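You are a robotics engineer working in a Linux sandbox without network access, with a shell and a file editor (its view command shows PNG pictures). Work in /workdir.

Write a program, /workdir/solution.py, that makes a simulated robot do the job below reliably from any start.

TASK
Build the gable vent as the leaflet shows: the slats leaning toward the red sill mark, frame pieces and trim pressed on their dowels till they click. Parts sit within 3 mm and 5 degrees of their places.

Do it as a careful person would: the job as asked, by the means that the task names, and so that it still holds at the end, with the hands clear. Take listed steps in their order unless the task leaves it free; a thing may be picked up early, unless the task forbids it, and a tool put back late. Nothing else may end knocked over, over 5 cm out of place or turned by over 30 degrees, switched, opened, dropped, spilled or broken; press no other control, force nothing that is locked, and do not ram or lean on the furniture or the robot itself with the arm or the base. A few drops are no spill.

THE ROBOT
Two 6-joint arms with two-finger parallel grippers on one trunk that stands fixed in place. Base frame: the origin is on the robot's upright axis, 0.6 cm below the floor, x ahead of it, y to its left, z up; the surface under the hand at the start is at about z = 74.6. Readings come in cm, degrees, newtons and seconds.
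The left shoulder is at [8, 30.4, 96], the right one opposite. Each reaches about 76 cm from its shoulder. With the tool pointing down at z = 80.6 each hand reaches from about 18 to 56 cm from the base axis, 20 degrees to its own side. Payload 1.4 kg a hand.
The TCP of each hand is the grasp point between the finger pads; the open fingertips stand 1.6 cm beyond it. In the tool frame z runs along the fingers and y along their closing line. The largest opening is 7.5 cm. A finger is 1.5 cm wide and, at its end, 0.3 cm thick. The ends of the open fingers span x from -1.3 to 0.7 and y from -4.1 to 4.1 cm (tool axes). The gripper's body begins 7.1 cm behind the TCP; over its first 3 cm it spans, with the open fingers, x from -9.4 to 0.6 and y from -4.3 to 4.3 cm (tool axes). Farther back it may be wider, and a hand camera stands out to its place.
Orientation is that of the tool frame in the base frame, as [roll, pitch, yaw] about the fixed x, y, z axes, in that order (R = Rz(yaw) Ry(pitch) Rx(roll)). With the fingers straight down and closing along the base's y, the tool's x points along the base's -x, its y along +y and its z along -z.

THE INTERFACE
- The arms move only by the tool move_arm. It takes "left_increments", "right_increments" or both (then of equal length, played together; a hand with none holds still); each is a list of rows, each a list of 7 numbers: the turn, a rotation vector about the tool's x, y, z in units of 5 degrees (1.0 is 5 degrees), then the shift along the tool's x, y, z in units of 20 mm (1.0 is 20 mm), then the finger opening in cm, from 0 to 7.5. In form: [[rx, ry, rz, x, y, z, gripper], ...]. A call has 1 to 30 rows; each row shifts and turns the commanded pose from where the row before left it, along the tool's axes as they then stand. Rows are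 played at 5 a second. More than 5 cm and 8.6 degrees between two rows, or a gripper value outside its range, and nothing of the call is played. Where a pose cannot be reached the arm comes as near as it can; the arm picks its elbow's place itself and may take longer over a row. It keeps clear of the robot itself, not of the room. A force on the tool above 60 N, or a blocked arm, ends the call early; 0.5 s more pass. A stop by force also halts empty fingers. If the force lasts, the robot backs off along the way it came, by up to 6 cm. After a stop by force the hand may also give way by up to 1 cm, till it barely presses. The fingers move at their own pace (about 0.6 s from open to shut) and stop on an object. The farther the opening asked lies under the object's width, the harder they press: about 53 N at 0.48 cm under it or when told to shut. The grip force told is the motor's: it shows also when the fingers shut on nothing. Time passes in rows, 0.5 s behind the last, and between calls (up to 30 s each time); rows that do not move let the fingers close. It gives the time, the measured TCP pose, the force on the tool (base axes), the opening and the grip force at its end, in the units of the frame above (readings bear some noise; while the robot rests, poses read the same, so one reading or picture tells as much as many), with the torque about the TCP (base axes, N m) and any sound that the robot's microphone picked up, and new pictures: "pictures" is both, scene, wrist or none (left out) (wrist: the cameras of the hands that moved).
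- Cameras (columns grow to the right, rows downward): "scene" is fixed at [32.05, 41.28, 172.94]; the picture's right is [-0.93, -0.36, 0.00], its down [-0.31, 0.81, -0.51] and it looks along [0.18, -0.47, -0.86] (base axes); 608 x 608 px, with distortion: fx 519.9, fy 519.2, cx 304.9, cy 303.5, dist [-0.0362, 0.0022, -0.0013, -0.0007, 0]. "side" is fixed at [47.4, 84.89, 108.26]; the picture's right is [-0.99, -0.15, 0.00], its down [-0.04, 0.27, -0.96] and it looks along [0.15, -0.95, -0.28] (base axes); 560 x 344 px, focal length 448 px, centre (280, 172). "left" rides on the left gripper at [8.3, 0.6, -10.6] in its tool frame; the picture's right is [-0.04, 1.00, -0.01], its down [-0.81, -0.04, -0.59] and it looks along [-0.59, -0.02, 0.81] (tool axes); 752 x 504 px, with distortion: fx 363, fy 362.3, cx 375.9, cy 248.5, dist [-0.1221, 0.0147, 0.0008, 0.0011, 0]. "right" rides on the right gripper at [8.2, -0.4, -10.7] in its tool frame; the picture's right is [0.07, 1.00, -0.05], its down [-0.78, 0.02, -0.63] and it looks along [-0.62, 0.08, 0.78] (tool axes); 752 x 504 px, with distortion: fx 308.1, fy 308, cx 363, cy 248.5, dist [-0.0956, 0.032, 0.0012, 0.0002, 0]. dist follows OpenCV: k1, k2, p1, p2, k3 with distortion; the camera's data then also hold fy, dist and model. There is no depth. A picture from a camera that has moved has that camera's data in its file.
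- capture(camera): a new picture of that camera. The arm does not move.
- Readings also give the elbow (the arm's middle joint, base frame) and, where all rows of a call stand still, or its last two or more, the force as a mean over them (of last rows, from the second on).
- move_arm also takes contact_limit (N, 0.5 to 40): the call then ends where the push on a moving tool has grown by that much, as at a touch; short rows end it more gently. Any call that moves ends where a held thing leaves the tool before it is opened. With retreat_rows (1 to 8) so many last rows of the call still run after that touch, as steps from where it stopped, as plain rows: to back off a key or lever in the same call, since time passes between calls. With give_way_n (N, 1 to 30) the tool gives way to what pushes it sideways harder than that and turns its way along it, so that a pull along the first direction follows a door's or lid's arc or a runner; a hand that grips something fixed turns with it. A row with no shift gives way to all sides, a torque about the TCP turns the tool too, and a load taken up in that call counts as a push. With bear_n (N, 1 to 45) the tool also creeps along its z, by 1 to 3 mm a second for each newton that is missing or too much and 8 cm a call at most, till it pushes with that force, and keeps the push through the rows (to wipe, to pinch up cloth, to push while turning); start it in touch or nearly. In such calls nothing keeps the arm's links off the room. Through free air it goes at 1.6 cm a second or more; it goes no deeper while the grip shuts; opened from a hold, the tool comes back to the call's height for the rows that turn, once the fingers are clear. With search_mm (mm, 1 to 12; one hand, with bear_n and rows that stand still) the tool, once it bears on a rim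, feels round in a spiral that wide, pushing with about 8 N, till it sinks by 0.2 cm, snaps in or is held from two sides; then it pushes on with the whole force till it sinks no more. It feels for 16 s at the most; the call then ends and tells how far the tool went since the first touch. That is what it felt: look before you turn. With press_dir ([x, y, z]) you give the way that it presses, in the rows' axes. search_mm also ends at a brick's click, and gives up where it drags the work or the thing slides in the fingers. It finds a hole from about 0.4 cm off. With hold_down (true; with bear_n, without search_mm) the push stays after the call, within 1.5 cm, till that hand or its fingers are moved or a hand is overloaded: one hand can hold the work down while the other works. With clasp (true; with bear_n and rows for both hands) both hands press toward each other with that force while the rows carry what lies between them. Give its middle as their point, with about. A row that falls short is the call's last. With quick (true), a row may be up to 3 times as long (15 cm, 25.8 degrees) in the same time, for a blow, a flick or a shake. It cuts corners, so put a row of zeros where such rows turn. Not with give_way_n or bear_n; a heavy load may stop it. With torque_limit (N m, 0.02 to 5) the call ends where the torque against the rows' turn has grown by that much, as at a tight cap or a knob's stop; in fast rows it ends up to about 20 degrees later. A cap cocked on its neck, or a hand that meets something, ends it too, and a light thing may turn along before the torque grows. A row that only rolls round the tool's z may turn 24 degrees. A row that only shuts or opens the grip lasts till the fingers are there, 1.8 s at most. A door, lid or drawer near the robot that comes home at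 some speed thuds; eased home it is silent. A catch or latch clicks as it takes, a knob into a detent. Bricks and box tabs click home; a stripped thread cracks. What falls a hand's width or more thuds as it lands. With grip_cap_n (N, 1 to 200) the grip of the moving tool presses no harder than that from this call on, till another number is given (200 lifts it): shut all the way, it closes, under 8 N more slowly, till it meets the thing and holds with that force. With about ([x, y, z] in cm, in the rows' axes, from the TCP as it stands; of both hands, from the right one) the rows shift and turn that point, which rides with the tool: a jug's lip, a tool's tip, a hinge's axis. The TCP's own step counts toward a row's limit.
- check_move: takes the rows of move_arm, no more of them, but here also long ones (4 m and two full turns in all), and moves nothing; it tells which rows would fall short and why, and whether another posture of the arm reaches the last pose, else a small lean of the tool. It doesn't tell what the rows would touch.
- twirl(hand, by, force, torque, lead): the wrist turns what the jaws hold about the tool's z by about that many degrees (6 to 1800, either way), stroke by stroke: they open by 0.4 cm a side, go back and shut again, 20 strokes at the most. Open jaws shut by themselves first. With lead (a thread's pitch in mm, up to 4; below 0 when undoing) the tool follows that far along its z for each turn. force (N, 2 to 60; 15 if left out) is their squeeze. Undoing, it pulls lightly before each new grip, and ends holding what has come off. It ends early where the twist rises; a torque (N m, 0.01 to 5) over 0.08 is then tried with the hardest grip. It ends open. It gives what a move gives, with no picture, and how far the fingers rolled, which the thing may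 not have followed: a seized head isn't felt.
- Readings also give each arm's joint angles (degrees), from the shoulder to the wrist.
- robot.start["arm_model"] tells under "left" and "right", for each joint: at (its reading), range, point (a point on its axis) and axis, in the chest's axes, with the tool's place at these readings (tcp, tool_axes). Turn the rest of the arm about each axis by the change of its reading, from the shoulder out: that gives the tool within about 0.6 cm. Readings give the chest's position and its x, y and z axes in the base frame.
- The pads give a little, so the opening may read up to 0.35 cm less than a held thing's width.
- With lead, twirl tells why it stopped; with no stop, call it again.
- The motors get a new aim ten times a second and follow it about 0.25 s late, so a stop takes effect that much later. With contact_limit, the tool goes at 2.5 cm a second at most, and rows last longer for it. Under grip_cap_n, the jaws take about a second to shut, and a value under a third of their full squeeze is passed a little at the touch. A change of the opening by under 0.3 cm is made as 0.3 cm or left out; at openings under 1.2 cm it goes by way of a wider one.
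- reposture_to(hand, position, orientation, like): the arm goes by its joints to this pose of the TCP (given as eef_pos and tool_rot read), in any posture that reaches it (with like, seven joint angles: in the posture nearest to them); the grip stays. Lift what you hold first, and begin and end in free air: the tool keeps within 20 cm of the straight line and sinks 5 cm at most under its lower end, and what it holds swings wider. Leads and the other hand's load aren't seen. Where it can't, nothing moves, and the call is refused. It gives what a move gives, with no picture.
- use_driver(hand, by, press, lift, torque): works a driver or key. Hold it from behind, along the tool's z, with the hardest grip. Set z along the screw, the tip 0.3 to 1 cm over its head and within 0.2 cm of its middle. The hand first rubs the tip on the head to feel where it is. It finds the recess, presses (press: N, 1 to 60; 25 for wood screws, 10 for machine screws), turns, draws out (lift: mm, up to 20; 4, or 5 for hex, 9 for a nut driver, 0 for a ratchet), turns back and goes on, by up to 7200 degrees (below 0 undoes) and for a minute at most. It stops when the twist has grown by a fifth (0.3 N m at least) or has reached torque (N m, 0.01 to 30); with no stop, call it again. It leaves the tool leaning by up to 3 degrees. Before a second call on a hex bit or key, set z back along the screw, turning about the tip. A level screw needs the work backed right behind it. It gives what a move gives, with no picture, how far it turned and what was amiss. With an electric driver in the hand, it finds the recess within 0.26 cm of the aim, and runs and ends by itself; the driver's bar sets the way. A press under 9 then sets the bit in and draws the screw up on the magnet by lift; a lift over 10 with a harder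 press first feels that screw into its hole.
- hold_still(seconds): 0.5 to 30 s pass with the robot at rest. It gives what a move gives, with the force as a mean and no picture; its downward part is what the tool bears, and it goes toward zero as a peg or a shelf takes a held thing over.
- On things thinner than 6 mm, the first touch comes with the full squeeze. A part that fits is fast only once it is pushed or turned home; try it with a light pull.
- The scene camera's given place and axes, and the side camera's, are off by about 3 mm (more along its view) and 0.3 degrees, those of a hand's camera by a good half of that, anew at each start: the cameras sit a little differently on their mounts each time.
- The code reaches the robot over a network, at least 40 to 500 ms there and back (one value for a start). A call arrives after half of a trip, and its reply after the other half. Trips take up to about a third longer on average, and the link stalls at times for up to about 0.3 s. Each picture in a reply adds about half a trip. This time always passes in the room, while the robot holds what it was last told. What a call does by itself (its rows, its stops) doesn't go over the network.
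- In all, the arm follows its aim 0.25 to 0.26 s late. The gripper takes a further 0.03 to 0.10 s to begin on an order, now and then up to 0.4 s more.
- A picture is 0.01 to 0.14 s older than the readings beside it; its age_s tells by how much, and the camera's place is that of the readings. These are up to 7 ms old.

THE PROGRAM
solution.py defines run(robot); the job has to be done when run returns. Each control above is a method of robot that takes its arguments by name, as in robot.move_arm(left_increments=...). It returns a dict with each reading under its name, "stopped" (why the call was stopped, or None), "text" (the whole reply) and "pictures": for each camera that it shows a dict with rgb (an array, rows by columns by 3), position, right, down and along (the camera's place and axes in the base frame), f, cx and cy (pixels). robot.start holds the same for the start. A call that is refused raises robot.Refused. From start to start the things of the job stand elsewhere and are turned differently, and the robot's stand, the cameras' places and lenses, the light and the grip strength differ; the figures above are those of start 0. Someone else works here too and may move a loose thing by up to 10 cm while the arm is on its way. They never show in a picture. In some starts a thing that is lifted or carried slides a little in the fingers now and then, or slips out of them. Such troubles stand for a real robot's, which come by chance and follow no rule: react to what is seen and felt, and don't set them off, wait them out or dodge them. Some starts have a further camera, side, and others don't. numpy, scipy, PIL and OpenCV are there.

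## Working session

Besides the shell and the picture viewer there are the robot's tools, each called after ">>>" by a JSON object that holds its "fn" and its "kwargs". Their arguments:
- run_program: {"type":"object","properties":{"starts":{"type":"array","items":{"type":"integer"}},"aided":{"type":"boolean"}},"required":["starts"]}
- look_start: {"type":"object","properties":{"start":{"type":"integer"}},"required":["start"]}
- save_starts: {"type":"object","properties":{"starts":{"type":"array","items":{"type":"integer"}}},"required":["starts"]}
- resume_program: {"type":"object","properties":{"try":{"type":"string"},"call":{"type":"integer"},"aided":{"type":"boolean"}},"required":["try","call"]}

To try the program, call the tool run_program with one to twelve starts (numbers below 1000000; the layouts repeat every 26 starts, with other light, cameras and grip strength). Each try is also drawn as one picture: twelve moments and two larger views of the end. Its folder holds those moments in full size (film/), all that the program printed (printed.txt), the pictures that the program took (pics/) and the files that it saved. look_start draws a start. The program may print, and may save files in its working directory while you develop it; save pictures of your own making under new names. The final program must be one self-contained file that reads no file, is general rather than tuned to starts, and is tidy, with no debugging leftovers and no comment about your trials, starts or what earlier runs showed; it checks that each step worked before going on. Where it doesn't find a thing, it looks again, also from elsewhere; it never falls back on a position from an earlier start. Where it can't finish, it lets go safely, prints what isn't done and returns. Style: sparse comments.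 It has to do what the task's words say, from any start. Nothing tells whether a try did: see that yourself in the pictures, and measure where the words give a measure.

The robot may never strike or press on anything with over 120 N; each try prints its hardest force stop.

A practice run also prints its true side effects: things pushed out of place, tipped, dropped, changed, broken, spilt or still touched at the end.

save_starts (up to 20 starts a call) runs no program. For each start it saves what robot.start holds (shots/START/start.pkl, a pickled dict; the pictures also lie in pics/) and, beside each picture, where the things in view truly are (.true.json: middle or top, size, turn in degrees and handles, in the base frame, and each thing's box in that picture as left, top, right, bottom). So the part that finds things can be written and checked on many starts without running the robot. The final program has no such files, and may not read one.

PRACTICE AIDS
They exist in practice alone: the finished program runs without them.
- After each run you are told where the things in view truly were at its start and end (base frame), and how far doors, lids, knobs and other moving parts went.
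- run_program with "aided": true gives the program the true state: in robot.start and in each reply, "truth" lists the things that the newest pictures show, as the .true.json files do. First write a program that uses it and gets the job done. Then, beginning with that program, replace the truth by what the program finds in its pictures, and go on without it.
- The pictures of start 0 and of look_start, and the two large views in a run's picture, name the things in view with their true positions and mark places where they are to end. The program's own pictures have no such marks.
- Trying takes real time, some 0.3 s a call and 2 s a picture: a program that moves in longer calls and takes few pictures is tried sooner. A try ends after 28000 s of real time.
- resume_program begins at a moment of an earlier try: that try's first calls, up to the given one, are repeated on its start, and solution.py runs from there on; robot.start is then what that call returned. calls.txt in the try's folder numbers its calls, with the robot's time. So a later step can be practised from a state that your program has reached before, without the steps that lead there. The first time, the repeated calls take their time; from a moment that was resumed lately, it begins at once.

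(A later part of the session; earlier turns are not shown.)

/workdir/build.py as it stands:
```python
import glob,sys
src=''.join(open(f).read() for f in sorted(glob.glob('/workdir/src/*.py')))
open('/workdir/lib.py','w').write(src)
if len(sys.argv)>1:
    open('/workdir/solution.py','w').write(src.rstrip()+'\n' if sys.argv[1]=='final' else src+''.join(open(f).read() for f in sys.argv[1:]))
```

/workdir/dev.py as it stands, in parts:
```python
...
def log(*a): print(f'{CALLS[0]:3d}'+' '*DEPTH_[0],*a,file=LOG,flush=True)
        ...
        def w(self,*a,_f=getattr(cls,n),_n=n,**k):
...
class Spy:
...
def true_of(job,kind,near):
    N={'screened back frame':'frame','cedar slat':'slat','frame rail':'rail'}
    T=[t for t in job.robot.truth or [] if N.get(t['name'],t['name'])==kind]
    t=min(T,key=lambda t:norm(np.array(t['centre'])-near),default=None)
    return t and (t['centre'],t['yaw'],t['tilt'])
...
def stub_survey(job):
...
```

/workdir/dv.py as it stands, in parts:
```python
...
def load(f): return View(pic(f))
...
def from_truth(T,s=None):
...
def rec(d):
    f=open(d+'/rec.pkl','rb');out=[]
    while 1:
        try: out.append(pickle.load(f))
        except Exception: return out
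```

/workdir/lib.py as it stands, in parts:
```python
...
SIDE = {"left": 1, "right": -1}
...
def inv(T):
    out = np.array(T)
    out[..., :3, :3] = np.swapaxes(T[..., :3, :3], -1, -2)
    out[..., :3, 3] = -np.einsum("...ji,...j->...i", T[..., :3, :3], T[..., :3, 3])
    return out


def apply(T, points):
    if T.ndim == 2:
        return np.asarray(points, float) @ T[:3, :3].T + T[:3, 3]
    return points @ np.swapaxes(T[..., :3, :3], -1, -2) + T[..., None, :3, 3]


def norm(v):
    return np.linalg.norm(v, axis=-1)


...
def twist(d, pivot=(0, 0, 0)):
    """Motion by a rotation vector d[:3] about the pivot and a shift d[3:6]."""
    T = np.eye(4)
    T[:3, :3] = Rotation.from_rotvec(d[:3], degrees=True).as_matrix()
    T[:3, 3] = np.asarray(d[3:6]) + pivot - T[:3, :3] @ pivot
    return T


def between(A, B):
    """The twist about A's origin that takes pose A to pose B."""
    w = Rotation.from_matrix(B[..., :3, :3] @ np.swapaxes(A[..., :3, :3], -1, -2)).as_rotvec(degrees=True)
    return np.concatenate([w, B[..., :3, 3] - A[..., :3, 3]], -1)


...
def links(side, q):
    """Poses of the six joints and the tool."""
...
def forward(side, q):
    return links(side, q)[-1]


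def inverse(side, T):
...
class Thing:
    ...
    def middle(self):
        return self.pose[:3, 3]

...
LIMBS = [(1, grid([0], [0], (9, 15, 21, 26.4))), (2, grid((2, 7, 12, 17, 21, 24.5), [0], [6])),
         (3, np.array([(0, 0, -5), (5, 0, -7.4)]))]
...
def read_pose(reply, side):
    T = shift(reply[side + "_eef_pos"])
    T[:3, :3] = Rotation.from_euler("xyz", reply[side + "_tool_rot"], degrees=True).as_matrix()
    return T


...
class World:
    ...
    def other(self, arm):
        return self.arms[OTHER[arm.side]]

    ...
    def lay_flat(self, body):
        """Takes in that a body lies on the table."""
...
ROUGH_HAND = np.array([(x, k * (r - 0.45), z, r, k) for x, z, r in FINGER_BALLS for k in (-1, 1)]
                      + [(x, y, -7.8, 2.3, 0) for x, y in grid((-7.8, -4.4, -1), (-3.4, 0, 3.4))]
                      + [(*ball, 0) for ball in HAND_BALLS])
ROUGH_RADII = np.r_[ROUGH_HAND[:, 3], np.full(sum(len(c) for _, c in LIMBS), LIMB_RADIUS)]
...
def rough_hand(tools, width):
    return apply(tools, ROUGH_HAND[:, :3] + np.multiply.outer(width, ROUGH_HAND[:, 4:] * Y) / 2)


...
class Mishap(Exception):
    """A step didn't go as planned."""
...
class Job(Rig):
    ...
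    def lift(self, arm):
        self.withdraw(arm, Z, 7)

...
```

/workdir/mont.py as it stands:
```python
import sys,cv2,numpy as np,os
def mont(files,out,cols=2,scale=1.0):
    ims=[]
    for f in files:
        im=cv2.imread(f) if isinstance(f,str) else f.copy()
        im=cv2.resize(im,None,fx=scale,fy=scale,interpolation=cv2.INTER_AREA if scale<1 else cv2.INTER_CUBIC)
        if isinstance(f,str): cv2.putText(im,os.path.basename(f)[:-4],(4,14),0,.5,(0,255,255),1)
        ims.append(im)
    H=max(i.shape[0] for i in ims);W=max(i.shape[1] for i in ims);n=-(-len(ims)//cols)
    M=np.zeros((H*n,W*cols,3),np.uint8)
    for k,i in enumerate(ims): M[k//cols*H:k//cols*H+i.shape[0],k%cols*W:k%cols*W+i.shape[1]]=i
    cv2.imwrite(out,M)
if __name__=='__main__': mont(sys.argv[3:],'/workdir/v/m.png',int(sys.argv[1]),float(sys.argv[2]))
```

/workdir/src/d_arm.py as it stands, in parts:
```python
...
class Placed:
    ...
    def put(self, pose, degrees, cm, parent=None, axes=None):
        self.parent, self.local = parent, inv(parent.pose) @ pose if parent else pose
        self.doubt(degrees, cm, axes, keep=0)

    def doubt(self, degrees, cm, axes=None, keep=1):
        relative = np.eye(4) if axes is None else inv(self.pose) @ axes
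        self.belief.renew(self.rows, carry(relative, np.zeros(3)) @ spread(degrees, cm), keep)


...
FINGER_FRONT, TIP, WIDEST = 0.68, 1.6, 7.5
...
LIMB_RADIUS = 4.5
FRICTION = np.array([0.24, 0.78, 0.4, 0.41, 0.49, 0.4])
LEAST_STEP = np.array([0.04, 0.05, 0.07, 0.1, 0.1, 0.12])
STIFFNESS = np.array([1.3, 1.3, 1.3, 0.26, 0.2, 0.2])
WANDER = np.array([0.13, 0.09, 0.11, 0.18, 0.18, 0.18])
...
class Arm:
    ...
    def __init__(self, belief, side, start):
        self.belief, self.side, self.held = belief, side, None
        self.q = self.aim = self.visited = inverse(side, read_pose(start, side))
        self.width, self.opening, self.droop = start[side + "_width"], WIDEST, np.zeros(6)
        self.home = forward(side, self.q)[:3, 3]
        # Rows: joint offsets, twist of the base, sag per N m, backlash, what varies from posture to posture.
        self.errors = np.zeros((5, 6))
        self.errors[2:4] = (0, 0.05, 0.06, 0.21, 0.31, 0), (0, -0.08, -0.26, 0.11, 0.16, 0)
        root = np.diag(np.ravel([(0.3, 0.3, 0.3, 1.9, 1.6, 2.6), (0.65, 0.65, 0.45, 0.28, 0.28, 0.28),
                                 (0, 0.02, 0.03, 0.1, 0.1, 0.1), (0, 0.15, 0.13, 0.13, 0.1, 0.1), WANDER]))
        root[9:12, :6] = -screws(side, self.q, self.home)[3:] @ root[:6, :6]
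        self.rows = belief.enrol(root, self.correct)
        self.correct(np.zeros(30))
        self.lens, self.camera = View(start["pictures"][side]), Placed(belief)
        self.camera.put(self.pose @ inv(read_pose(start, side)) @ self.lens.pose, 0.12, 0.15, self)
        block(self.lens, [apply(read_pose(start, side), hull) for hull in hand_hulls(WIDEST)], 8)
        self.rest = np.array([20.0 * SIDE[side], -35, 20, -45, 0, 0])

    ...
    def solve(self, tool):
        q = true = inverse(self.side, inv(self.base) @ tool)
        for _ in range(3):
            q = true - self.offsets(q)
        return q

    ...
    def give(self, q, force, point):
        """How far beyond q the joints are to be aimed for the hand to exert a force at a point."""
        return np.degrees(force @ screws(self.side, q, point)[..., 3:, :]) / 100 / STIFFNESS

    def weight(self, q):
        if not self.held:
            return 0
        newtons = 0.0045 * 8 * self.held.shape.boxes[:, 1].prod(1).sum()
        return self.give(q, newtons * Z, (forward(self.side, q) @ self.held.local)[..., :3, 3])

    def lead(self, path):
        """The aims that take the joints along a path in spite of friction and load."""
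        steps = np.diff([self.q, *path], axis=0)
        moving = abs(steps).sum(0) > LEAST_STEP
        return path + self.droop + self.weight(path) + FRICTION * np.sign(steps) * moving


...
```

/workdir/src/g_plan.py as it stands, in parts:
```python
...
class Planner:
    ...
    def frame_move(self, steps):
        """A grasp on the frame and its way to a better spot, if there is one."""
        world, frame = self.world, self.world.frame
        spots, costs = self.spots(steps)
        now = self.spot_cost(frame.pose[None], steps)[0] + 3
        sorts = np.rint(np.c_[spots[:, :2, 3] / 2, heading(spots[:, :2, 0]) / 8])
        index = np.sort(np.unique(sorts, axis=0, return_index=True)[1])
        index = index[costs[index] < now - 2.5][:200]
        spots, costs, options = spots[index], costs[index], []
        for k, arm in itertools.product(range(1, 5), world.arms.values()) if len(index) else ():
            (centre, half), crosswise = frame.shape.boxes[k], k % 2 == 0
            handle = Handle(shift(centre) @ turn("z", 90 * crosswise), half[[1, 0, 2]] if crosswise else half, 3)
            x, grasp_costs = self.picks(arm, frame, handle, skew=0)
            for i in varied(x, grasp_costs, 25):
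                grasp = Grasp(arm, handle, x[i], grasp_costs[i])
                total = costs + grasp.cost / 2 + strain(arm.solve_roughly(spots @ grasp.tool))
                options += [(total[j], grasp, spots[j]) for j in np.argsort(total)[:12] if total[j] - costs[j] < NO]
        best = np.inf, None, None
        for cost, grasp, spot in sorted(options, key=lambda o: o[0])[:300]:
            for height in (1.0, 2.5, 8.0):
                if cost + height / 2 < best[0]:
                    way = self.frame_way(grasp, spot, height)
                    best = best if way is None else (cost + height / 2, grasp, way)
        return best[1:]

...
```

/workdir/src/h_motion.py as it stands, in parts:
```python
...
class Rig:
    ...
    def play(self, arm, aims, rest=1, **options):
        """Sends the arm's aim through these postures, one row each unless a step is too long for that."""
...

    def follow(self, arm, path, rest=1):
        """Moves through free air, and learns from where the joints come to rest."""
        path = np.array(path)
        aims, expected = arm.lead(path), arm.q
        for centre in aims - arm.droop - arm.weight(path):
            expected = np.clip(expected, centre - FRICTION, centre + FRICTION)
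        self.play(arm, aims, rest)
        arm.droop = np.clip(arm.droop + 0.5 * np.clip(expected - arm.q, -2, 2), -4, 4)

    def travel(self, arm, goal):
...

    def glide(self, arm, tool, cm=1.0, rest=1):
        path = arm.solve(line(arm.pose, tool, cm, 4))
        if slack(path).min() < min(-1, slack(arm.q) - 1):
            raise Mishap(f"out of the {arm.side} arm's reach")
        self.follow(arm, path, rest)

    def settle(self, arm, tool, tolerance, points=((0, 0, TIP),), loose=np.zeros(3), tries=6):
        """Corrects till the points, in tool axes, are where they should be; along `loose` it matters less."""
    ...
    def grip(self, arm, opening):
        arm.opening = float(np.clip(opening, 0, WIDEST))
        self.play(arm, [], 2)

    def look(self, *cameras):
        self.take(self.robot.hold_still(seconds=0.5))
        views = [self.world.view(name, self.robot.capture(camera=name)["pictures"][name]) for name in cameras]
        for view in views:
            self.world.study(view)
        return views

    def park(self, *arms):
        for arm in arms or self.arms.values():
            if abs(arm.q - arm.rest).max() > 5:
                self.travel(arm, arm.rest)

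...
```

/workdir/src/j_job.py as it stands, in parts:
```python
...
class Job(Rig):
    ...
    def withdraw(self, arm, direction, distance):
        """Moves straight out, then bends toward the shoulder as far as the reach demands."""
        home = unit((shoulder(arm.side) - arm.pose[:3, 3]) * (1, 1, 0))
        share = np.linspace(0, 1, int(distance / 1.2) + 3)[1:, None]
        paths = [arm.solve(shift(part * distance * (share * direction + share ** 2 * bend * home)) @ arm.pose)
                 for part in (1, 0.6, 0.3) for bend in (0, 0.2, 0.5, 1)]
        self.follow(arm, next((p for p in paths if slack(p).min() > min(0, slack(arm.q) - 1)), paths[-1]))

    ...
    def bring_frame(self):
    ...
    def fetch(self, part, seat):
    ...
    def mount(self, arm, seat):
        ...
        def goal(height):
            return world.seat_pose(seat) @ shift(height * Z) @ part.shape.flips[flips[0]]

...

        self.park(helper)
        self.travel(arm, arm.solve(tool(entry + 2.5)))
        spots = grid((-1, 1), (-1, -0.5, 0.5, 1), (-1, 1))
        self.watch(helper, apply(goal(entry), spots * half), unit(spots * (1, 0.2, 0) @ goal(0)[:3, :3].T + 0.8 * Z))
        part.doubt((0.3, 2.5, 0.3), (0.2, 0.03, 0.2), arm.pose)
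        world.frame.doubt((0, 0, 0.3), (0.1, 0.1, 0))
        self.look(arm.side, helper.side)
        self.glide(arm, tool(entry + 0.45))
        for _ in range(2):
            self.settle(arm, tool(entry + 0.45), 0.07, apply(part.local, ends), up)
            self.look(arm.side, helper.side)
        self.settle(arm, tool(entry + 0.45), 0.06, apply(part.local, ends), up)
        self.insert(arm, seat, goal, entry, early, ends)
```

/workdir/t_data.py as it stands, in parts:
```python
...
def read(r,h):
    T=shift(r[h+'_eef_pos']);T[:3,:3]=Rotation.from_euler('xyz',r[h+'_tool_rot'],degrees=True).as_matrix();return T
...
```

```bash
cd /workdir && python3 - <<'EOF'
import re
def sub(f,a,b):
    s=open(f).read();assert a in s,(f,a);open(f,'w').write(s.replace(a,b))
sub('src/d_arm.py','''FRICTION = np.array([0.24, 0.78, 0.4, 0.41, 0.49, 0.4])
LEAST_STEP = np.array([0.04, 0.05, 0.07, 0.1, 0.1, 0.12])
''','''# A joint trails its aim by up to FRICTION; that lag builds up by STICKING times the joint's own motion.
FRICTION = np.array([0.26, 0.74, 0.37, 0.43, 0.46, 0.32])
STICKING = np.array([1.2, 4.5, 2.6, 1.8, 2.3, 1.6])
''')
sub('src/d_arm.py','''        self.width, self.opening, self.droop = start[side + "_width"], WIDEST, np.zeros(6)
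''','''        self.width, self.opening = start[side + "_width"], WIDEST
        self.droop, self.lag = np.zeros((2, 6))
''')
sub('src/d_arm.py','''        steps = np.diff([self.q, *path], axis=0)
        moving = abs(steps).sum(0) > LEAST_STEP
        return path + self.droop + self.weight(path) + FRICTION * np.sign(steps) * moving
''','''        lags = []
        for step in np.diff([self.q, *path], axis=0):
            self.lag = np.clip(self.lag + STICKING * step, -FRICTION, FRICTION)
            lags.append(self.lag)
        return path + self.droop + self.weight(path) + lags
''')
sub('src/h_motion.py','''    def follow(self, arm, path, rest=1):
        """Moves through free air, and learns from where the joints come to rest."""
        path = np.array(path)
        aims, expected = arm.lead(path), arm.q
        for centre in aims - arm.droop - arm.weight(path):
            expected = np.clip(expected, centre - FRICTION, centre + FRICTION)
        self.play(arm, aims, rest)
        arm.droop = np.clip(arm.droop + 0.5 * np.clip(expected - arm.q, -2, 2), -4, 4)
''','''    def follow(self, arm, path, free=True):
        """In free air, this learns from where the joints come to rest."""
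        self.play(arm, arm.lead(np.array(path)))
        arm.droop = np.clip(arm.droop + 0.6 * free * np.clip(path[-1] - arm.q, -2, 2), -4, 4)
''')
sub('src/h_motion.py','''    def glide(self, arm, tool, cm=1.0, rest=1):''','''    def glide(self, arm, tool, cm=1.0, free=True):''')
sub('src/h_motion.py','''        self.follow(arm, path, rest)''','''        self.follow(arm, path, free)''')
sub('src/j_job.py','''        self.glide(arm, tool(entry + 0.45))
        for _ in range(2):
            self.settle(arm, tool(entry + 0.45), 0.07, apply(part.local, ends), up)
            self.look(arm.side, helper.side)
        self.settle(arm, tool(entry + 0.45), 0.06, apply(part.local, ends), up)
''','''        self.glide(arm, tool(entry + 0.7))
        self.settle(arm, tool(entry + 0.4), 0.12, apply(part.local, ends), up, 3)
        self.look(arm.side, helper.side)
''')
EOF
cat >> dev.py <<'EOF'
class _P(pickle.Pickler):
    def persistent_id(s,o):
        if isinstance(o,type) and globals().get(o.__name__) is o and o.__module__==Job.__module__: return o.__name__
class _U(pickle.Unpickler):
    def persistent_load(s,n): return globals()[n]
def checkpoint(job,name,*extra):
    r,job.robot=job.robot,None;_P(open(f'ck_{CALLS[0]}.pkl','wb')).dump((job,*extra));job.robot=r;log('CHECKPOINT',name)
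def restore(robot,f):
    job,*extra=_U(open(f,'rb')).load();job.robot=Spy(robot);return (job,*extra)
_se=Rig.settle
def se(self,*a,**k):
    c=CALLS[0];e=_se(self,*a,**k);log(f'settle {e:.2f}/{a[2]} in {CALLS[0]-c}');return e
Rig.settle=se
EOF
cat > t_a.py <<'EOF'
def insert(self,arm,seat,goal,entry,early,ends):
    part=arm.held;w=self.world;up=goal(0)[:3,2];helper=w.other(arm)
    def say(t): log(t,apply(inv(goal(0))@part.pose,ends)[0]-ends[0],apply(inv(goal(0))@part.pose,ends)[1]-ends[1],self.reply[arm.side+'_contact_force'])
    tool=lambda h:goal(h)@inv(part.local)
    height=lambda:(apply(inv(goal(0))@part.pose,ends)-ends)[:,2]
    for k in range(4):
        self.settle(arm, tool(entry + 0.2), 0.08, apply(part.local, ends), up,8)
        say('above')
        self.glide(arm,tool(entry-.55),.15,False);say('in');self.look(arm.side,helper.side);say('seen')
        if height().max()<entry-.15: break
        self.glide(arm,tool(entry+.6),.3)
    if part.kind=='slat':
        self.glide(arm,tool(early+.1),.6,False);say('down')
    else:
        for f in (0,5,10,15,20,25,30):
            q=arm.solve(tool(max(0,height().min()-.3)));self.sounds=''
            self.play(arm,np.linspace(arm.aim,q+arm.droop+arm.lag+arm.give(q,-f*up,part.middle),4)[1:],2);say(f'press {f}')
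            if 'click' in self.reply['text']: log([l for l in self.reply['text'].split('\n') if 'click' in l]);break
        self.play(arm,np.linspace(arm.aim,q+arm.droop,4)[1:],1)
    self.look(arm.side,helper.side);say('seen')
    self.grip(arm,arm.width+.9);arm.held=None;part.put(part.pose,1,.15,w.frame);w.frame.doubt((0,0,.5),(.2,.2,0))
    self.withdraw(arm,up,6);self.look(arm.side,helper.side);say('end');log('truth',true_of(self,part.kind,part.middle),true_of(self,'frame',part.middle))
    seat.part=part
Job.insert=insert
def run(robot):
    job=Job(Spy(robot));stub_survey(job);w=job.world
    job.bring_frame();log('frame',w.frame.middle,true_of(job,'frame',0))
    for seats in job.steps:
        for seat in seats:
            checkpoint(job,seat.name)
            part=min((p for p in w.parts if p.kind==seat.kind and p.parent is None),key=lambda p:p.middle[0])
            job.mount(job.fetch(part,seat),seat)
    job.park()
EOF
python3 build.py dev.py t_a.py
```

```text
(no output)
```

>>> {"fn": "run_program", "kwargs": {"starts": [18], "aided": true}}

```text
start 18: the program crashed; ended at 62 s after 29 calls; force stops 0; side effects: the hand isn't clear of gv back; picture: runs/016_start18/film.png
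truly, at the start (base frame, cm): screened back frame middle [53.1, 2.8, 75.6], turned -98.0 degrees; cedar slat middle [34.5, -24.4, 78.0], turned 94.0 degrees; cedar slat middle [38.2, -24.2, 78.0], turned 94.0 degrees; cedar slat middle [42.0, -23.9, 78.0], turned 94.0 degrees; cedar slat middle [45.8, -23.7, 78.0], turned 94.0 degrees; cedar slat middle [49.6, -23.4, 78.0], turned 94.0 degrees; left jamb middle [43.6, 24.8, 78.4], turned 90.0 degrees; right jamb middle [44.4, 29.1, 78.4], turned 87.0 degrees; frame rail middle [54.5, -25.1, 78.4], turned 83.0 degrees; frame rail middle [61.0, -23.1, 78.4], turned 92.0 degrees; long trim middle [46.1, 44.6, 76.1], turned 83.0 degrees; long trim middle [44.7, 36.6, 76.1], turned 85.0 degrees; short trim middle [47.7, -40.0, 76.1], turned -2.0 degrees; short trim middle [60.3, -39.0, 76.1], turned 78.0 degrees; jamb board middle [45.4, 33.9, 76.9], turned -97.0 degrees; slat board middle [48.5, -28.3, 76.9], turned -86.0 degrees
truly, at the end (base frame, cm): screened back frame middle [46.6, 3.3, 75.6], turned -97.0 degrees; cedar slat middle [34.5, -24.4, 78.0], turned 94.0 degrees; cedar slat middle [38.2, -24.2, 78.0], turned 94.0 degrees; cedar slat middle [42.0, -23.9, 78.0], turned 94.0 degrees; cedar slat middle [45.8, -23.7, 78.0], turned 94.0 degrees; cedar slat middle [49.6, -23.4, 78.0], turned 94.0 degrees; left jamb middle [43.6, 24.8, 78.4], turned 90.0 degrees; right jamb middle [44.4, 29.1, 78.4], turned 87.0 degrees; frame rail middle [54.5, -25.1, 78.4], turned 83.0 degrees; frame rail middle [61.0, -23.1, 78.4], turned 92.0 degrees; long trim middle [46.1, 44.6, 76.1], turned 83.0 degrees; long trim middle [44.7, 36.6, 76.1], turned 85.0 degrees; short trim middle [47.7, -40.0, 76.1], turned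 -2.0 degrees; short trim middle [60.3, -39.0, 76.1], turned 78.0 degrees; jamb board middle [45.4, 33.9, 76.9], turned -97.0 degrees; slat board middle [48.5, -28.3, 76.9], turned -86.0 degrees
Traceback (most recent call last):
  File "solution.py", line 1677, in run
    job.bring_frame();log('frame',w.frame.middle,true_of(job,'frame',0))
    ~~~~~~~~~~~~~~~^^
  File "solution.py", line 1581, in w
    try: r=_f(self,*a,**k)
           ~~^^^^^^^^^^^^^
  File "solution.py", line 1500, in bring_frame
    self.follow(arm, arm.solve(np.vstack([line(a, b, 1.2, 4) for a, b in zip(stops, stops[1:])]) @ inv(frame.local)))
    ~~~~~~~~~~~^^^^^^^^^^^^^^^^^^^^^^^^^^^^^^^^^^^^^^^^^^^^^^^^^^^^^^^^^^^^^^^^^^^^^^^^^^^^^^^^^^^^^^^^^^^^^^^^^^^^^^
  File "solution.py", line 1364, in follow
    self.play(arm, arm.lead(np.array(path)))
    ~~~~~~~~~^^^^^^^^^^^^^^^^^^^^^^^^^^^^^^^
  File "solution.py", line 1360, in play
    raise Mishap(f"the {arm.side} arm was stopped: {trouble}")
<run_path>.Mishap: the left arm was stopped: stopped in row 15 (left hand): the held thing left the tool; the commanded pose is now the measured one
```

```bash
cd /workdir && grep -v ' see ' $(ls -d runs/* | tail -1)/log.txt | cut -c1-200 | head -150
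```

```text
 20 bring_frame 
 20  frame_move  -> G(l c4.2 [-1.   0.1 -0.2  0.6  0.9  0.   0. ])  1.9s
 20  close_on frame@[53  3 75] G(l c4.2 [-1.   0.1 -0.2  0.6  0.9  0.   0. ])
 25   settle 0.06/0.13 in 1
 27   settle 0.08/0.15 in 1
 29  !! stopped : stopped in row 15 (left hand): the held thing left the tool; the commanded pose is now the measured one
 29  !! stopped in row 15 (left hand) : the held thing left the tool; the commanded pose is now the measured one
 29  MISHAP the left arm was stopped: stopped in row 15 (left hand): the held thing left the tool; the commanded pose is now the measured one
```

```bash
cd /workdir && sed -i 's/for height in (1.0, 2.5, 8.0):/for height in (0.2, 2.5, 8.0):/' src/g_plan.py && cat > ed.py <<'EOF'
def sub(f,a,b):
    f=f if '.' in f else [x for x in __import__('glob').glob('/workdir/src/'+f+'_*.py')][0]
    s=open(f).read();assert s.count(a)==1,(f,a,s.count(a));open(f,'w').write(s.replace(a,b))
EOF
cat > lg <<'EOF'
#!/bin/bash
# lg [start] : log of the newest run (of that start) without sightings
d=$(ls -d /workdir/runs/*start${1:-*} | tail -1); echo $d; grep -v ' see ' $d/log.txt | cut -c1-180
EOF
chmod +x lg; python3 build.py dev.py t_a.py
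```

```text
(no output)
```

>>> {"fn": "run_program", "kwargs": {"starts": [18], "aided": true}}

```text
start 18: the program crashed; ended at 53 s after 22 calls; force stops 0; side effects: none; picture: runs/017_start18/film.png
truly, at the start (base frame, cm): screened back frame middle [53.1, 2.8, 75.6], turned -98.0 degrees; cedar slat middle [34.5, -24.4, 78.0], turned 94.0 degrees; cedar slat middle [38.2, -24.2, 78.0], turned 94.0 degrees; cedar slat middle [42.0, -23.9, 78.0], turned 94.0 degrees; cedar slat middle [45.8, -23.7, 78.0], turned 94.0 degrees; cedar slat middle [49.6, -23.4, 78.0], turned 94.0 degrees; left jamb middle [43.6, 24.8, 78.4], turned 90.0 degrees; right jamb middle [44.4, 29.1, 78.4], turned 87.0 degrees; frame rail middle [54.5, -25.1, 78.4], turned 83.0 degrees; frame rail middle [61.0, -23.1, 78.4], turned 92.0 degrees; long trim middle [46.1, 44.6, 76.1], turned 83.0 degrees; long trim middle [44.7, 36.6, 76.1], turned 85.0 degrees; short trim middle [47.7, -40.0, 76.1], turned -2.0 degrees; short trim middle [60.3, -39.0, 76.1], turned 78.0 degrees; jamb board middle [45.4, 33.9, 76.9], turned -97.0 degrees; slat board middle [48.5, -28.3, 76.9], turned -86.0 degrees
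truly, at the end (base frame, cm): screened back frame middle [61.4, -0.6, 75.6], turned -98.0 degrees; cedar slat middle [34.5, -24.4, 78.0], turned 94.0 degrees; cedar slat middle [38.2, -24.2, 78.0], turned 94.0 degrees; cedar slat middle [42.0, -23.9, 78.0], turned 94.0 degrees; cedar slat middle [45.8, -23.7, 78.0], turned 94.0 degrees; cedar slat middle [49.6, -23.4, 78.0], turned 94.0 degrees; left jamb middle [43.6, 24.8, 78.4], turned 90.0 degrees; right jamb middle [44.4, 29.1, 78.4], turned 87.0 degrees; frame rail middle [54.5, -25.1, 78.4], turned 83.0 degrees; frame rail middle [61.0, -23.1, 78.4], turned 92.0 degrees; long trim middle [46.1, 44.6, 76.1], turned 83.0 degrees; long trim middle [44.7, 36.6, 76.1], turned 85.0 degrees; short trim middle [47.7, -40.0, 76.1], turned -2.0 degrees; short trim middle [60.3, -39.0, 76.1], turned 78.0 degrees; jamb board middle [45.4, 33.9, 76.9], turned -97.0 degrees; slat board middle [48.5, -28.3, 76.9], turned -86.0 degrees
Traceback (most recent call last):
  File "solution.py", line 1677, in run
    job.bring_frame();log('frame',w.frame.middle,true_of(job,'frame',0))
    ~~~~~~~~~~~~~~~^^
  File "solution.py", line 1581, in w
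    try: r=_f(self,*a,**k)
           ~~^^^^^^^^^^^^^
  File "solution.py", line 1497, in bring_frame
    self.close_on(frame, grasp)
    ~~~~~~~~~~~~~^^^^^^^^^^^^^^
  File "solution.py", line 1581, in w
    try: r=_f(self,*a,**k)
           ~~^^^^^^^^^^^^^
  File "solution.py", line 1456, in close_on
    raise Mishap(f"the {part.kind} isn't where it was")
<run_path>.Mishap: the frame isn't where it was
```

```bash
cd /workdir && ./lg | head -150
```

```text
/workdir/runs/017_start18
 19 bring_frame 
 19  frame_move  -> G(r c5.5 [ 0.3 -0.9 10.   0.4  1.1  0.   0. ])  3.4s
 19  close_on frame@[53  3 75] G(r c5.5 [ 0.3 -0.9 10.   0.4  1.1  0.   0. ])
 22   MISHAP the frame isn't where it was
```

```bash
cd /workdir && cat >> dev.py <<'EOF'
def stub_recover(job):
    import sys;sys.path.insert(0,'/workdir');import dv
    w=job.world
    for a in job.arms.values():
        if a.held: a.held.put(a.held.pose,1,1);a.held=None
        job.grip(a,a.width+1);job.lift(a)
    job.park();job.robot.capture(camera='scene');T=dv.from_truth(job.robot.truth)[0]
    B=[b for b in w.bodies if b.kind!='board']
    pairs=sorted(((norm(t.middle-b.middle),i,j) for i,t in enumerate(T) for j,b in enumerate(B) if t.kind==b.kind));ui=set();uj=set()
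    for d,i,j in pairs:
        if i in ui or j in uj: continue
        ui.add(i);uj.add(j)
        if d>.3 and B[j].parent is None:
            log('moved',B[j].kind,d);B[j].put(T[i].pose,(.5+T[i].tilt,.5+T[i].tilt,.5),.1)
            if B[j] is w.frame: w.lay_flat(w.frame)
def again(job,f):
    for k in range(3):
        try: return f()
        except Mishap: stub_recover(job)
    raise Mishap('gave up')
EOF
python3 - <<'EOF'
from ed import sub
sub('t_a.py',"job.bring_frame();","again(job,job.bring_frame);")
sub('t_a.py',"job.mount(job.fetch(part,seat),seat)","job.mount(again(job,lambda:job.fetch(part,seat)),seat)")
EOF
python3 build.py dev.py t_a.py
```

```text
(no output)
```

>>> {"fn": "run_program", "kwargs": {"starts": [18,13], "aided": true}}

```text
start 18: the program crashed; ended at 251 s after 154 calls; force stops 0; side effects: none; picture: runs/018_start18/film.png
truly, at the start (base frame, cm): screened back frame middle [53.1, 2.8, 75.6], turned -98.0 degrees; cedar slat middle [34.5, -24.4, 78.0], turned 94.0 degrees; cedar slat middle [38.2, -24.2, 78.0], turned 94.0 degrees; cedar slat middle [42.0, -23.9, 78.0], turned 94.0 degrees; cedar slat middle [45.8, -23.7, 78.0], turned 94.0 degrees; cedar slat middle [49.6, -23.4, 78.0], turned 94.0 degrees; left jamb middle [43.6, 24.8, 78.4], turned 90.0 degrees; right jamb middle [44.4, 29.1, 78.4], turned 87.0 degrees; frame rail middle [54.5, -25.1, 78.4], turned 83.0 degrees; frame rail middle [61.0, -23.1, 78.4], turned 92.0 degrees; long trim middle [46.1, 44.6, 76.1], turned 83.0 degrees; long trim middle [44.7, 36.6, 76.1], turned 85.0 degrees; short trim middle [47.7, -40.0, 76.1], turned -2.0 degrees; short trim middle [60.3, -39.0, 76.1], turned 78.0 degrees; jamb board middle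 [45.4, 33.9, 76.9], turned -97.0 degrees; slat board middle [48.5, -28.3, 76.9], turned -86.0 degrees
truly, at the end (base frame, cm): screened back frame middle [44.4, 4.1, 75.6], turned -99.0 degrees; cedar slat middle [34.5, -24.4, 78.0], turned 94.0 degrees; cedar slat middle [38.2, -24.2, 78.0], turned 94.0 degrees; cedar slat middle [42.0, -23.9, 78.0], turned 94.0 degrees; cedar slat middle [45.8, -23.7, 78.0], turned 94.0 degrees; cedar slat middle [49.6, -23.4, 78.0], turned 94.0 degrees; left jamb middle [45.7, 12.6, 78.8], turned -99.0 degrees; right jamb middle [44.8, 27.4, 78.4], turned 82.0 degrees; frame rail middle [54.5, -25.1, 78.4], turned 83.0 degrees; frame rail middle [61.0, -23.1, 78.4], turned 92.0 degrees; long trim middle [46.1, 44.6, 76.1], turned 83.0 degrees; long trim middle [44.7, 36.6, 76.1], turned 85.0 degrees; short trim middle [47.7, -40.0, 76.1], turned -2.0 degrees; short trim middle [60.3, -39.0, 76.1], turned 78.0 degrees; jamb board middle [45.4, 33.9, 76.9], turned -97.0 degrees; slat board middle [48.5, -28.3, 76.9], turned -86.0 degrees
ch(part,seat)),seat)
                               ~~~~~~~~~^^^^^^^^^^^
  File "solution.py", line 1581, in w
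    try: r=_f(self,*a,**k)
           ~~^^^^^^^^^^^^^
  File "solution.py", line 1530, in fetch
    arm = self.pass_over(arm, seat)
  File "solution.py", line 1581, in w
    try: r=_f(self,*a,**k)
           ~~^^^^^^^^^^^^^
  File "solution.py", line 1512, in pass_over
    self.travel(giver, giver.solve(pose @ inv(part.local)))
    ~~~~~~~~~~~^^^^^^^^^^^^^^^^^^^^^^^^^^^^^^^^^^^^^^^^^^^^
  File "solution.py", line 1376, in travel
    self.go_through(arm, stops)
    ~~~~~~~~~~~~~~~^^^^^^^^^^^^
  File "solution.py", line 1384, in go_through
    self.follow(arm, path)
    ~~~~~~~~~~~^^^^^^^^^^^
  File "solution.py", line 1364, in follow
    self.play(arm, arm.lead(np.array(path)))
    ~~~~~~~~~^^^^^^^^^^^^^^^^^^^^^^^^^^^^^^^
  File "solution.py", line 1360, in play
    raise Mishap(f"the {arm.side} arm was stopped: {trouble}")
<run_path>.Mishap: the left arm was stopped: row 2 (row 2: the arm would meet the other arm; short by 1.4 cm and 7.0 degrees)

During handling of the above exception, another exception occurred:

Traceback (most recent call last):
  File "solution.py", line 1702, in run
    job.mount(again(job,lambda:job.fetch(part,seat)),seat)
              ~~~~~^^^^^^^^^^^^^^^^^^^^^^^^^^^^^^^^^
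  File "solution.py", line 1669, in again
    except Mishap: stub_recover(job)
                   ~~~~~~~~~~~~^^^^^
  File "solution.py", line 1656, in stub_recover
    job.grip(a,a.width+1);job.lift(a)
                          ~~~~~~~~^^^
  File "solution.py", line 1488, in lift
    self.withdraw(arm, Z, 7)
    ~~~~~~~~~~~~~^^^^^^^^^^^
  File "solution.py", line 1485, in withdraw
    self.follow(arm, next((p for p in paths if slack(p).min() > min(0, slack(arm.q) - 1)), paths[-1]))
    ~~~~~~~~~~~^^^^^^^^^^^^^^^^^^^^^^^^^^^^^^^^^^^^^^^^^^^^^^^^^^^^^^^^^^^^^^^^^^^^^^^^^^^^^^^^^^^^^^^
  File "solution.py", line 1364, in follow
    self.play(arm, arm.lead(np.array(path)))
    ~~~~~~~~~^^^^^^^^^^^^^^^^^^^^^^^^^^^^^^^
  File "solution.py", line 1360, in play
    raise Mishap(f"the {arm.side} arm was stopped: {trouble}")
<run_path>.Mishap: the left arm was stopped: row 1 (row 1: the arm would meet the other arm; short by 1.8 cm and 2.0 degrees)

start 13: the program crashed; ended at 6 s after 3 calls; force stops 0; side effects: none; picture: runs/018_start13/film.png
truly, at the start (base frame, cm): screened back frame middle [56.6, -13.7, 74.9], turned -96.0 degrees; cedar slat middle [28.1, -32.2, 77.3], turned 83.0 degrees; cedar slat middle [31.7, -32.6, 77.3], turned 83.0 degrees; cedar slat middle [35.3, -33.1, 77.3], turned 82.0 degrees; cedar slat middle [38.9, -33.5, 77.3], turned 83.0 degrees; cedar slat middle [42.5, -34.0, 77.3], turned 83.0 degrees; left jamb middle [41.9, 8.6, 77.6], turned -119.0 degrees; right jamb middle [47.4, 15.4, 77.6], turned 79.0 degrees; frame rail middle [48.6, -34.2, 77.6], turned 85.0 degrees; frame rail middle [52.7, -36.7, 77.6], turned 78.0 degrees; long trim middle [55.0, 32.8, 75.5], turned 86.0 degrees; long trim middle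 [46.6, 23.2, 75.5], turned -114.0 degrees; short trim middle [30.8, -49.7, 75.5], turned -88.0 degrees; short trim middle [48.1, -51.2, 75.5], turned 81.0 degrees; slat board middle [40.6, -38.4, 76.2], turned -97.0 degrees; jamb board middle [48.0, 20.6, 76.2], turned -95.0 degrees
truly, at the end (base frame, cm): screened back frame middle [56.6, -13.7, 74.9], turned -96.0 degrees; cedar slat middle [28.1, -32.2, 77.3], turned 83.0 degrees; cedar slat middle [31.7, -32.6, 77.3], turned 83.0 degrees; cedar slat middle [35.3, -33.1, 77.3], turned 82.0 degrees; cedar slat middle [38.9, -33.5, 77.3], turned 83.0 degrees; cedar slat middle [42.5, -34.0, 77.3], turned 83.0 degrees; left jamb middle [41.9, 8.6, 77.6], turned -119.0 degrees; right jamb middle [47.4, 15.4, 77.6], turned 79.0 degrees; frame rail middle [48.6, -34.2, 77.6], turned 85.0 degrees; frame rail middle [52.7, -36.7, 77.6], turned 78.0 degrees; long trim middle [55.0, 32.8, 75.5], turned 86.0 degrees; long trim middle [46.6, 23.2, 75.5], turned -114.0 degrees; short trim middle [30.8, -49.7, 75.5], turned -88.0 degrees; short trim middle [48.1, -51.2, 75.5], turned 81.0 degrees; slat board middle [40.6, -38.4, 76.2], turned -97.0 degrees
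Traceback (most recent call last):
  File "solution.py", line 1696, in run
    job=Job(Spy(robot));stub_survey(job);w=job.world
                        ~~~~~~~~~~~^^^^^
  File "solution.py", line 1630, in stub_survey
    for b in [w.frame]+w.boards: w.lay_flat(b)
                                 ~~~~~~~~~~^^^
  File "solution.py", line 864, in lay_flat
    self.belief.learn([measure])
    ~~~~~~~~~~~~~~~~~^^^^^^^^^^^
  File "solution.py", line 605, in learn
    H, z = map(np.concatenate, zip(*(measure() for measure in measures)))
                               ~~~^^^^^^^^^^^^^^^^^^^^^^^^^^^^^^^^^^^^^^
  File "solution.py", line 605, in <genexpr>
    H, z = map(np.concatenate, zip(*(measure() for measure in measures)))
                                     ~~~~~~~^^
  File "solution.py", line 859, in measure
    J, up = body.jacobian(body.middle), body.pose[:3, 2]
                          ^^^^^^^^^^^
  File "solution.py", line 346, in middle
    return self.pose[:3, 3]
           ~~~~~~~~~^^^^^^^
TypeError: 'NoneType' object is not subscriptable
```

```bash
cd /workdir && ./lg 18 | head -100
```

```text
/workdir/runs/018_start18
 20 bring_frame 
 20  frame_move  -> G(l c4.2 [-1.   0.1 -0.2  0.6  0.9  0.   0. ])  4.1s
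 20  close_on frame@[53  3 75] G(l c4.2 [-1.   0.1 -0.2  0.6  0.9  0.   0. ])
 25   settle 0.07/0.13 in 1
 26   settle 0.15/0.15 in 0
 28  !! stopped : stopped in row 5 (left hand): the held thing left the tool; the commanded pose is now the measured one
 28  !! stopped in row 5 (left hand) : the held thing left the tool; the commanded pose is now the measured one
 28  MISHAP the left arm was stopped: stopped in row 5 (left hand): the held thing left the tool; the commanded pose is now the measured one
 35 moved frame 6.903017606241787
 35 bring_frame 
 35  frame_move  -> G(l c4.3 [-0.4  0.6  1.1  0.6  0.8  0.   0. ])  2.1s
 35  close_on frame@[47  5 75] G(l c4.3 [-0.4  0.6  1.1  0.6  0.8  0.   0. ])
 42   settle 0.05/0.13 in 3
 45   settle 0.19/0.15 in 2
 51  frame_move  ->   0.8s
 51 frame [44.67  4.2  75.04] ([44.7, 4.2, 75.6], -99.0, 0)
 51 CHECKPOINT left jamb
 51 fetch left jamb@[44 25 78] >left jamb
 51  first_grasp left jamb@[44 25 78] >left jamb -> G(l c12.7 [ -0.3   5.8 -36.6   2.7   0.7   0.    0. ]) 0.8s
 51  close_on left jamb@[44 25 78] G(l c12.7 [ -0.3   5.8 -36.6   2.7   0.7   0.    0. ])
 57   settle 0.10/0.13 in 2
 59   settle 0.05/0.15 in 1
 63  pass_over L >left jamb
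 66   close_on left jamb@[37  1 84] G(r c6.9 [-0.3 -2.2 29.3  2.8  1.   0.   0. ])
 71    settle 0.12/0.13 in 0
 72    settle 0.14/0.15 in 0
 76 mount R >left jamb
 85  settle 0.08/0.12 in 2
 94  settle 0.05/0.08 in 6
 94  above [ 0.05 -0.01  1.22] [ 0.03 -0.01  1.23] [0.0, 0.3, -1.1]
 95  in [-0.05  0.01  1.02] [-0.08  0.01  1.08] [0.8, 1.8, 0.7]
 98  seen [-0.1  -0.05  1.06] [-0.14 -0.05  1.11] [0.1, 1.3, 0.7]
100  settle 0.03/0.08 in 1
100  above [0.   0.   1.31] [0.03 0.   1.26] [-0.6, 0.4, -4.0]
101  in [-0.04  0.04  1.04] [-0.07  0.04  1.09] [0.5, 2.0, 0.7]
104  seen [-0.05 -0.04  1.03] [-0.09 -0.04  1.06] [1.1, 1.5, 0.7]
109  settle 0.05/0.08 in 4
109  above [ 0.05 -0.01  1.2 ] [ 0.02 -0.01  1.2 ] [0.6, 1.8, 0.5]
110  in [-0.01  0.    0.93] [-0.02  0.    0.96] [0.1, 1.4, 0.7]
113  seen [-0.03 -0.02  0.96] [-0.06 -0.02  0.98] [1.2, 1.3, 0.7]
119  settle 0.07/0.08 in 5
119  above [-0.    0.03  1.41] [0.03 0.03 1.4 ] [-1.5, -3.1, -0.6]
120  in [-0.09  0.01  1.1 ] [-0.11  0.01  1.12] [-1.3, -2.4, 1.8]
123  seen [-0.11  0.02  1.08] [-0.11  0.02  1.1 ] [-1.3, -2.5, 0.2]
125  press 0 [ 0.09 -0.05  1.11] [ 0.08 -0.05  1.06] [0.8, 0.3, -1.6]
126  press 5 [ 0.22 -0.51  0.53] [ 0.06 -0.52 -0.13] [-1.5, -2.4, 1.4]
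127  press 10 [ 0.15 -0.81  0.09] [-0.02 -0.83 -0.6 ] [-5.6, -11.5, 10.2]
128  press 15 [ 0.25 -0.71 -0.05] [ 0.09 -0.73 -0.78] [0.8, 2.9, 12.4]
129  press 20 [ 0.32 -0.89 -0.21] [ 0.12 -0.9  -1.01] [-1.1, -2.7, 20.5]
130  press 25 [ 0.49 -1.05 -0.49] [ 0.29 -1.08 -1.43] [-1.3, -4.1, 24.8]
131  press 30 [ 0.7  -1.25 -1.11] [ 0.46 -1.28 -2.19] [1.1, -0.2, 27.7]
135  seen [ 0.1  -0.29  0.24] [ 0.07 -0.29  0.04] [-4.0, -9.8, 0.1]
140  end [0.   0.01 0.27] [-0.03  0.01  0.22] [-1.1, 0.4, -1.4]
140  truth ([45.7, 12.6, 78.8], -99.0, 0) ([44.4, 4.1, 75.6], -99.0, 0)
140 CHECKPOINT right jamb
140 fetch right jamb@[44 29 78] >right jamb
140  first_grasp right jamb@[44 29 78] >right jamb -> G(l c12.7 [ -0.7   5.6 -40.8   3.2   0.8  -0.    0. ]) 0.8s
140  close_on right jamb@[44 29 78] G(l c12.7 [ -0.7   5.6 -40.8   3.2   0.8  -0.    0. ])
146   settle 0.03/0.13 in 1
147   settle 0.08/0.15 in 0
151  pass_over L >right jamb
152   !! left hand out of reach, approached as far as the arm can : row 2 (row 2: the arm would meet the other arm; short by 1.4 cm and 7.0 degrees)
152   MISHAP the left arm was stopped: row 2 (row 2: the arm would meet the other arm; short by 1.4 cm and 7.0 degrees)
154 !! left hand out of reach, approached as far as the arm can : row 1 (row 1: the arm would meet the other arm; short by 1.8 cm and 2.0 degrees)
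```

```bash
cd /workdir && cat > t1.py <<'EOF'
from dv import *
R=rec('runs/018_start18')
for n,name,k,r in R:
    if n in (146,150,151,152,154) and 'left_eef_pos' in r:
        q={s:inverse(s,read_pose(r,s)) for s in SIDE}
        B={s:np.concatenate([rough_hand(forward(s,q[s]),3)]+[apply(links(s,q[s])[k],c) for k,c in LIMBS]) for s in SIDE}
        D=norm(B['left'][:,None]-B['right'])-ROUGH_RADII[:,None]-ROUGH_RADII
        i,j=np.unravel_index(D.argmin(),D.shape);h=len(ROUGH_HAND)
        print(n,q['left'],q['right'],D.min(),i-h,j-h,'limb-limb',D[h:,h:].min(),'hand-limb',D[:h,h:].min(),D[h:,:h].min())
        for s in SIDE: print('  ',[T[:3,3].round(0) for T in links(s,q[s])[2:]])
R=rec('runs/014_start18');P=None
for n,name,k,r in R:
    if n==91: P=read_pose(r,'right')
    if n>91 and 'right_increments' in k:
        for row in k['right_increments']: P=P@twist(np.array(row[:6])*(5,5,5,2,2,2))
        M=read_pose(r,'right');print(n,between(M,P),inverse('right',P)-inverse('right',M),inverse('right',M),r['right_contact_force'])
EOF
python3 t1.py
```

```text
146 [  -0.39   -8.47   69.62 -103.65   -1.44   -2.88] [ 61.38  62.48 -43.   -29.86 -26.91 111.67] 1.5615895871259466 -17 11 limb-limb 1.767043942576878 hand-limb 1.5615895871259466 6.081951796567074
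   [array([  4.,  30., 122.]), array([ 21.,  30., 104.]), array([26., 30., 98.]), array([26., 30., 98.]), array([34., 30., 83.])]
   [array([ 18.,  -8., 108.]), array([ 30.,  14., 106.]), array([31., 16., 98.]), array([31., 16., 98.]), array([43., 14., 86.])]
150 [ -1.01  -8.39  59.41 -94.74  -0.71  -2.52] [ 61.38  62.48 -43.   -29.86 -26.91 111.67] 0.9056513693063613 -17 11 limb-limb 2.228661707249156 hand-limb 0.9056513693063613 6.584181540926464
   [array([  4.,  30., 122.]), array([ 24.,  30., 107.]), array([ 29.,  30., 101.]), array([ 29.,  30., 101.]), array([38., 29., 86.])]
   [array([ 18.,  -8., 108.]), array([ 30.,  14., 106.]), array([31., 16., 98.]), array([31., 16., 98.]), array([43., 14., 86.])]
152 [ -2.46  -8.87  59.36 -94.99  -2.95  -5.94] [ 61.38  62.48 -43.   -29.86 -26.91 111.67] -0.3780201353699848 -17 11 limb-limb 1.7927764273416553 hand-limb -0.3780201353699848 6.144765110519964
   [array([  4.,  30., 122.]), array([ 24.,  29., 107.]), array([ 29.,  29., 102.]), array([ 29.,  29., 102.]), array([38., 28., 87.])]
   [array([ 18.,  -8., 108.]), array([ 30.,  14., 106.]), array([31., 16., 98.]), array([31., 16., 98.]), array([43., 14., 86.])]
154 [ -2.4   -9.11  59.35 -95.7   -3.55  -6.24] [ 61.38  62.48 -43.   -29.86 -26.91 111.67] -0.45909738313898085 -17 11 limb-limb 1.9400302457622356 hand-limb -0.45909738313898085 6.204973754364522
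   [array([  4.,  30., 122.]), array([ 24.,  29., 107.]), array([ 29.,  29., 102.]), array([ 29.,  29., 102.]), array([38., 28., 87.])]
   [array([ 18.,  -8., 108.]), array([ 30.,  14., 106.]), array([31., 16., 98.]), array([31., 16., 98.]), array([43., 14., 86.])]
95 [-2.78  6.2   0.61 -1.83 -1.16 -3.65] [ 0.1   2.13  1.61  1.59  4.31 -0.11] [ 63.17  63.38 -33.83 -40.42 -26.05 109.5 ] [0.4, 2.5, 8.6]
96 [-6.   13.17  0.83 -4.09 -2.82 -7.56] [ 0.18  4.81  3.27  3.29  9.07 -0.17] [ 63.16  63.4  -33.45 -40.73 -25.65 109.54] [-0.4, 1.4, 15.5]
97 [ -8.97  20.96   0.35  -6.81  -4.9  -11.35] [ 0.21  7.76  5.04  4.78 14.64 -0.18] [ 63.21  63.55 -32.95 -40.63 -25.35 109.51] [-0.6, -1.4, 23.2]
98 [-11.48  28.35  -1.17  -9.64  -7.26 -14.19] [ 0.17 10.12  7.11  6.09 20.11 -0.48] [ 63.33  64.26 -32.86 -40.63 -25.07 109.6 ] [0.1, 3.0, 32.3]
99 [-14.78  41.03  -2.78 -13.88  -9.96 -19.07] [ 0.26 14.83  8.03  9.64 29.85 -0.76] [ 63.32  62.64 -31.68 -42.91 -29.23 109.65] [-4.8, -12.4, 1.2]
```

```bash
cd /workdir && python3 mont.py 2 1 runs/018_start18/ov/113r.jpg runs/018_start18/ov/113l.jpg runs/018_start18/ov/140r.jpg runs/018_start18/ov/140l.jpg
```

```text
(no output)
```

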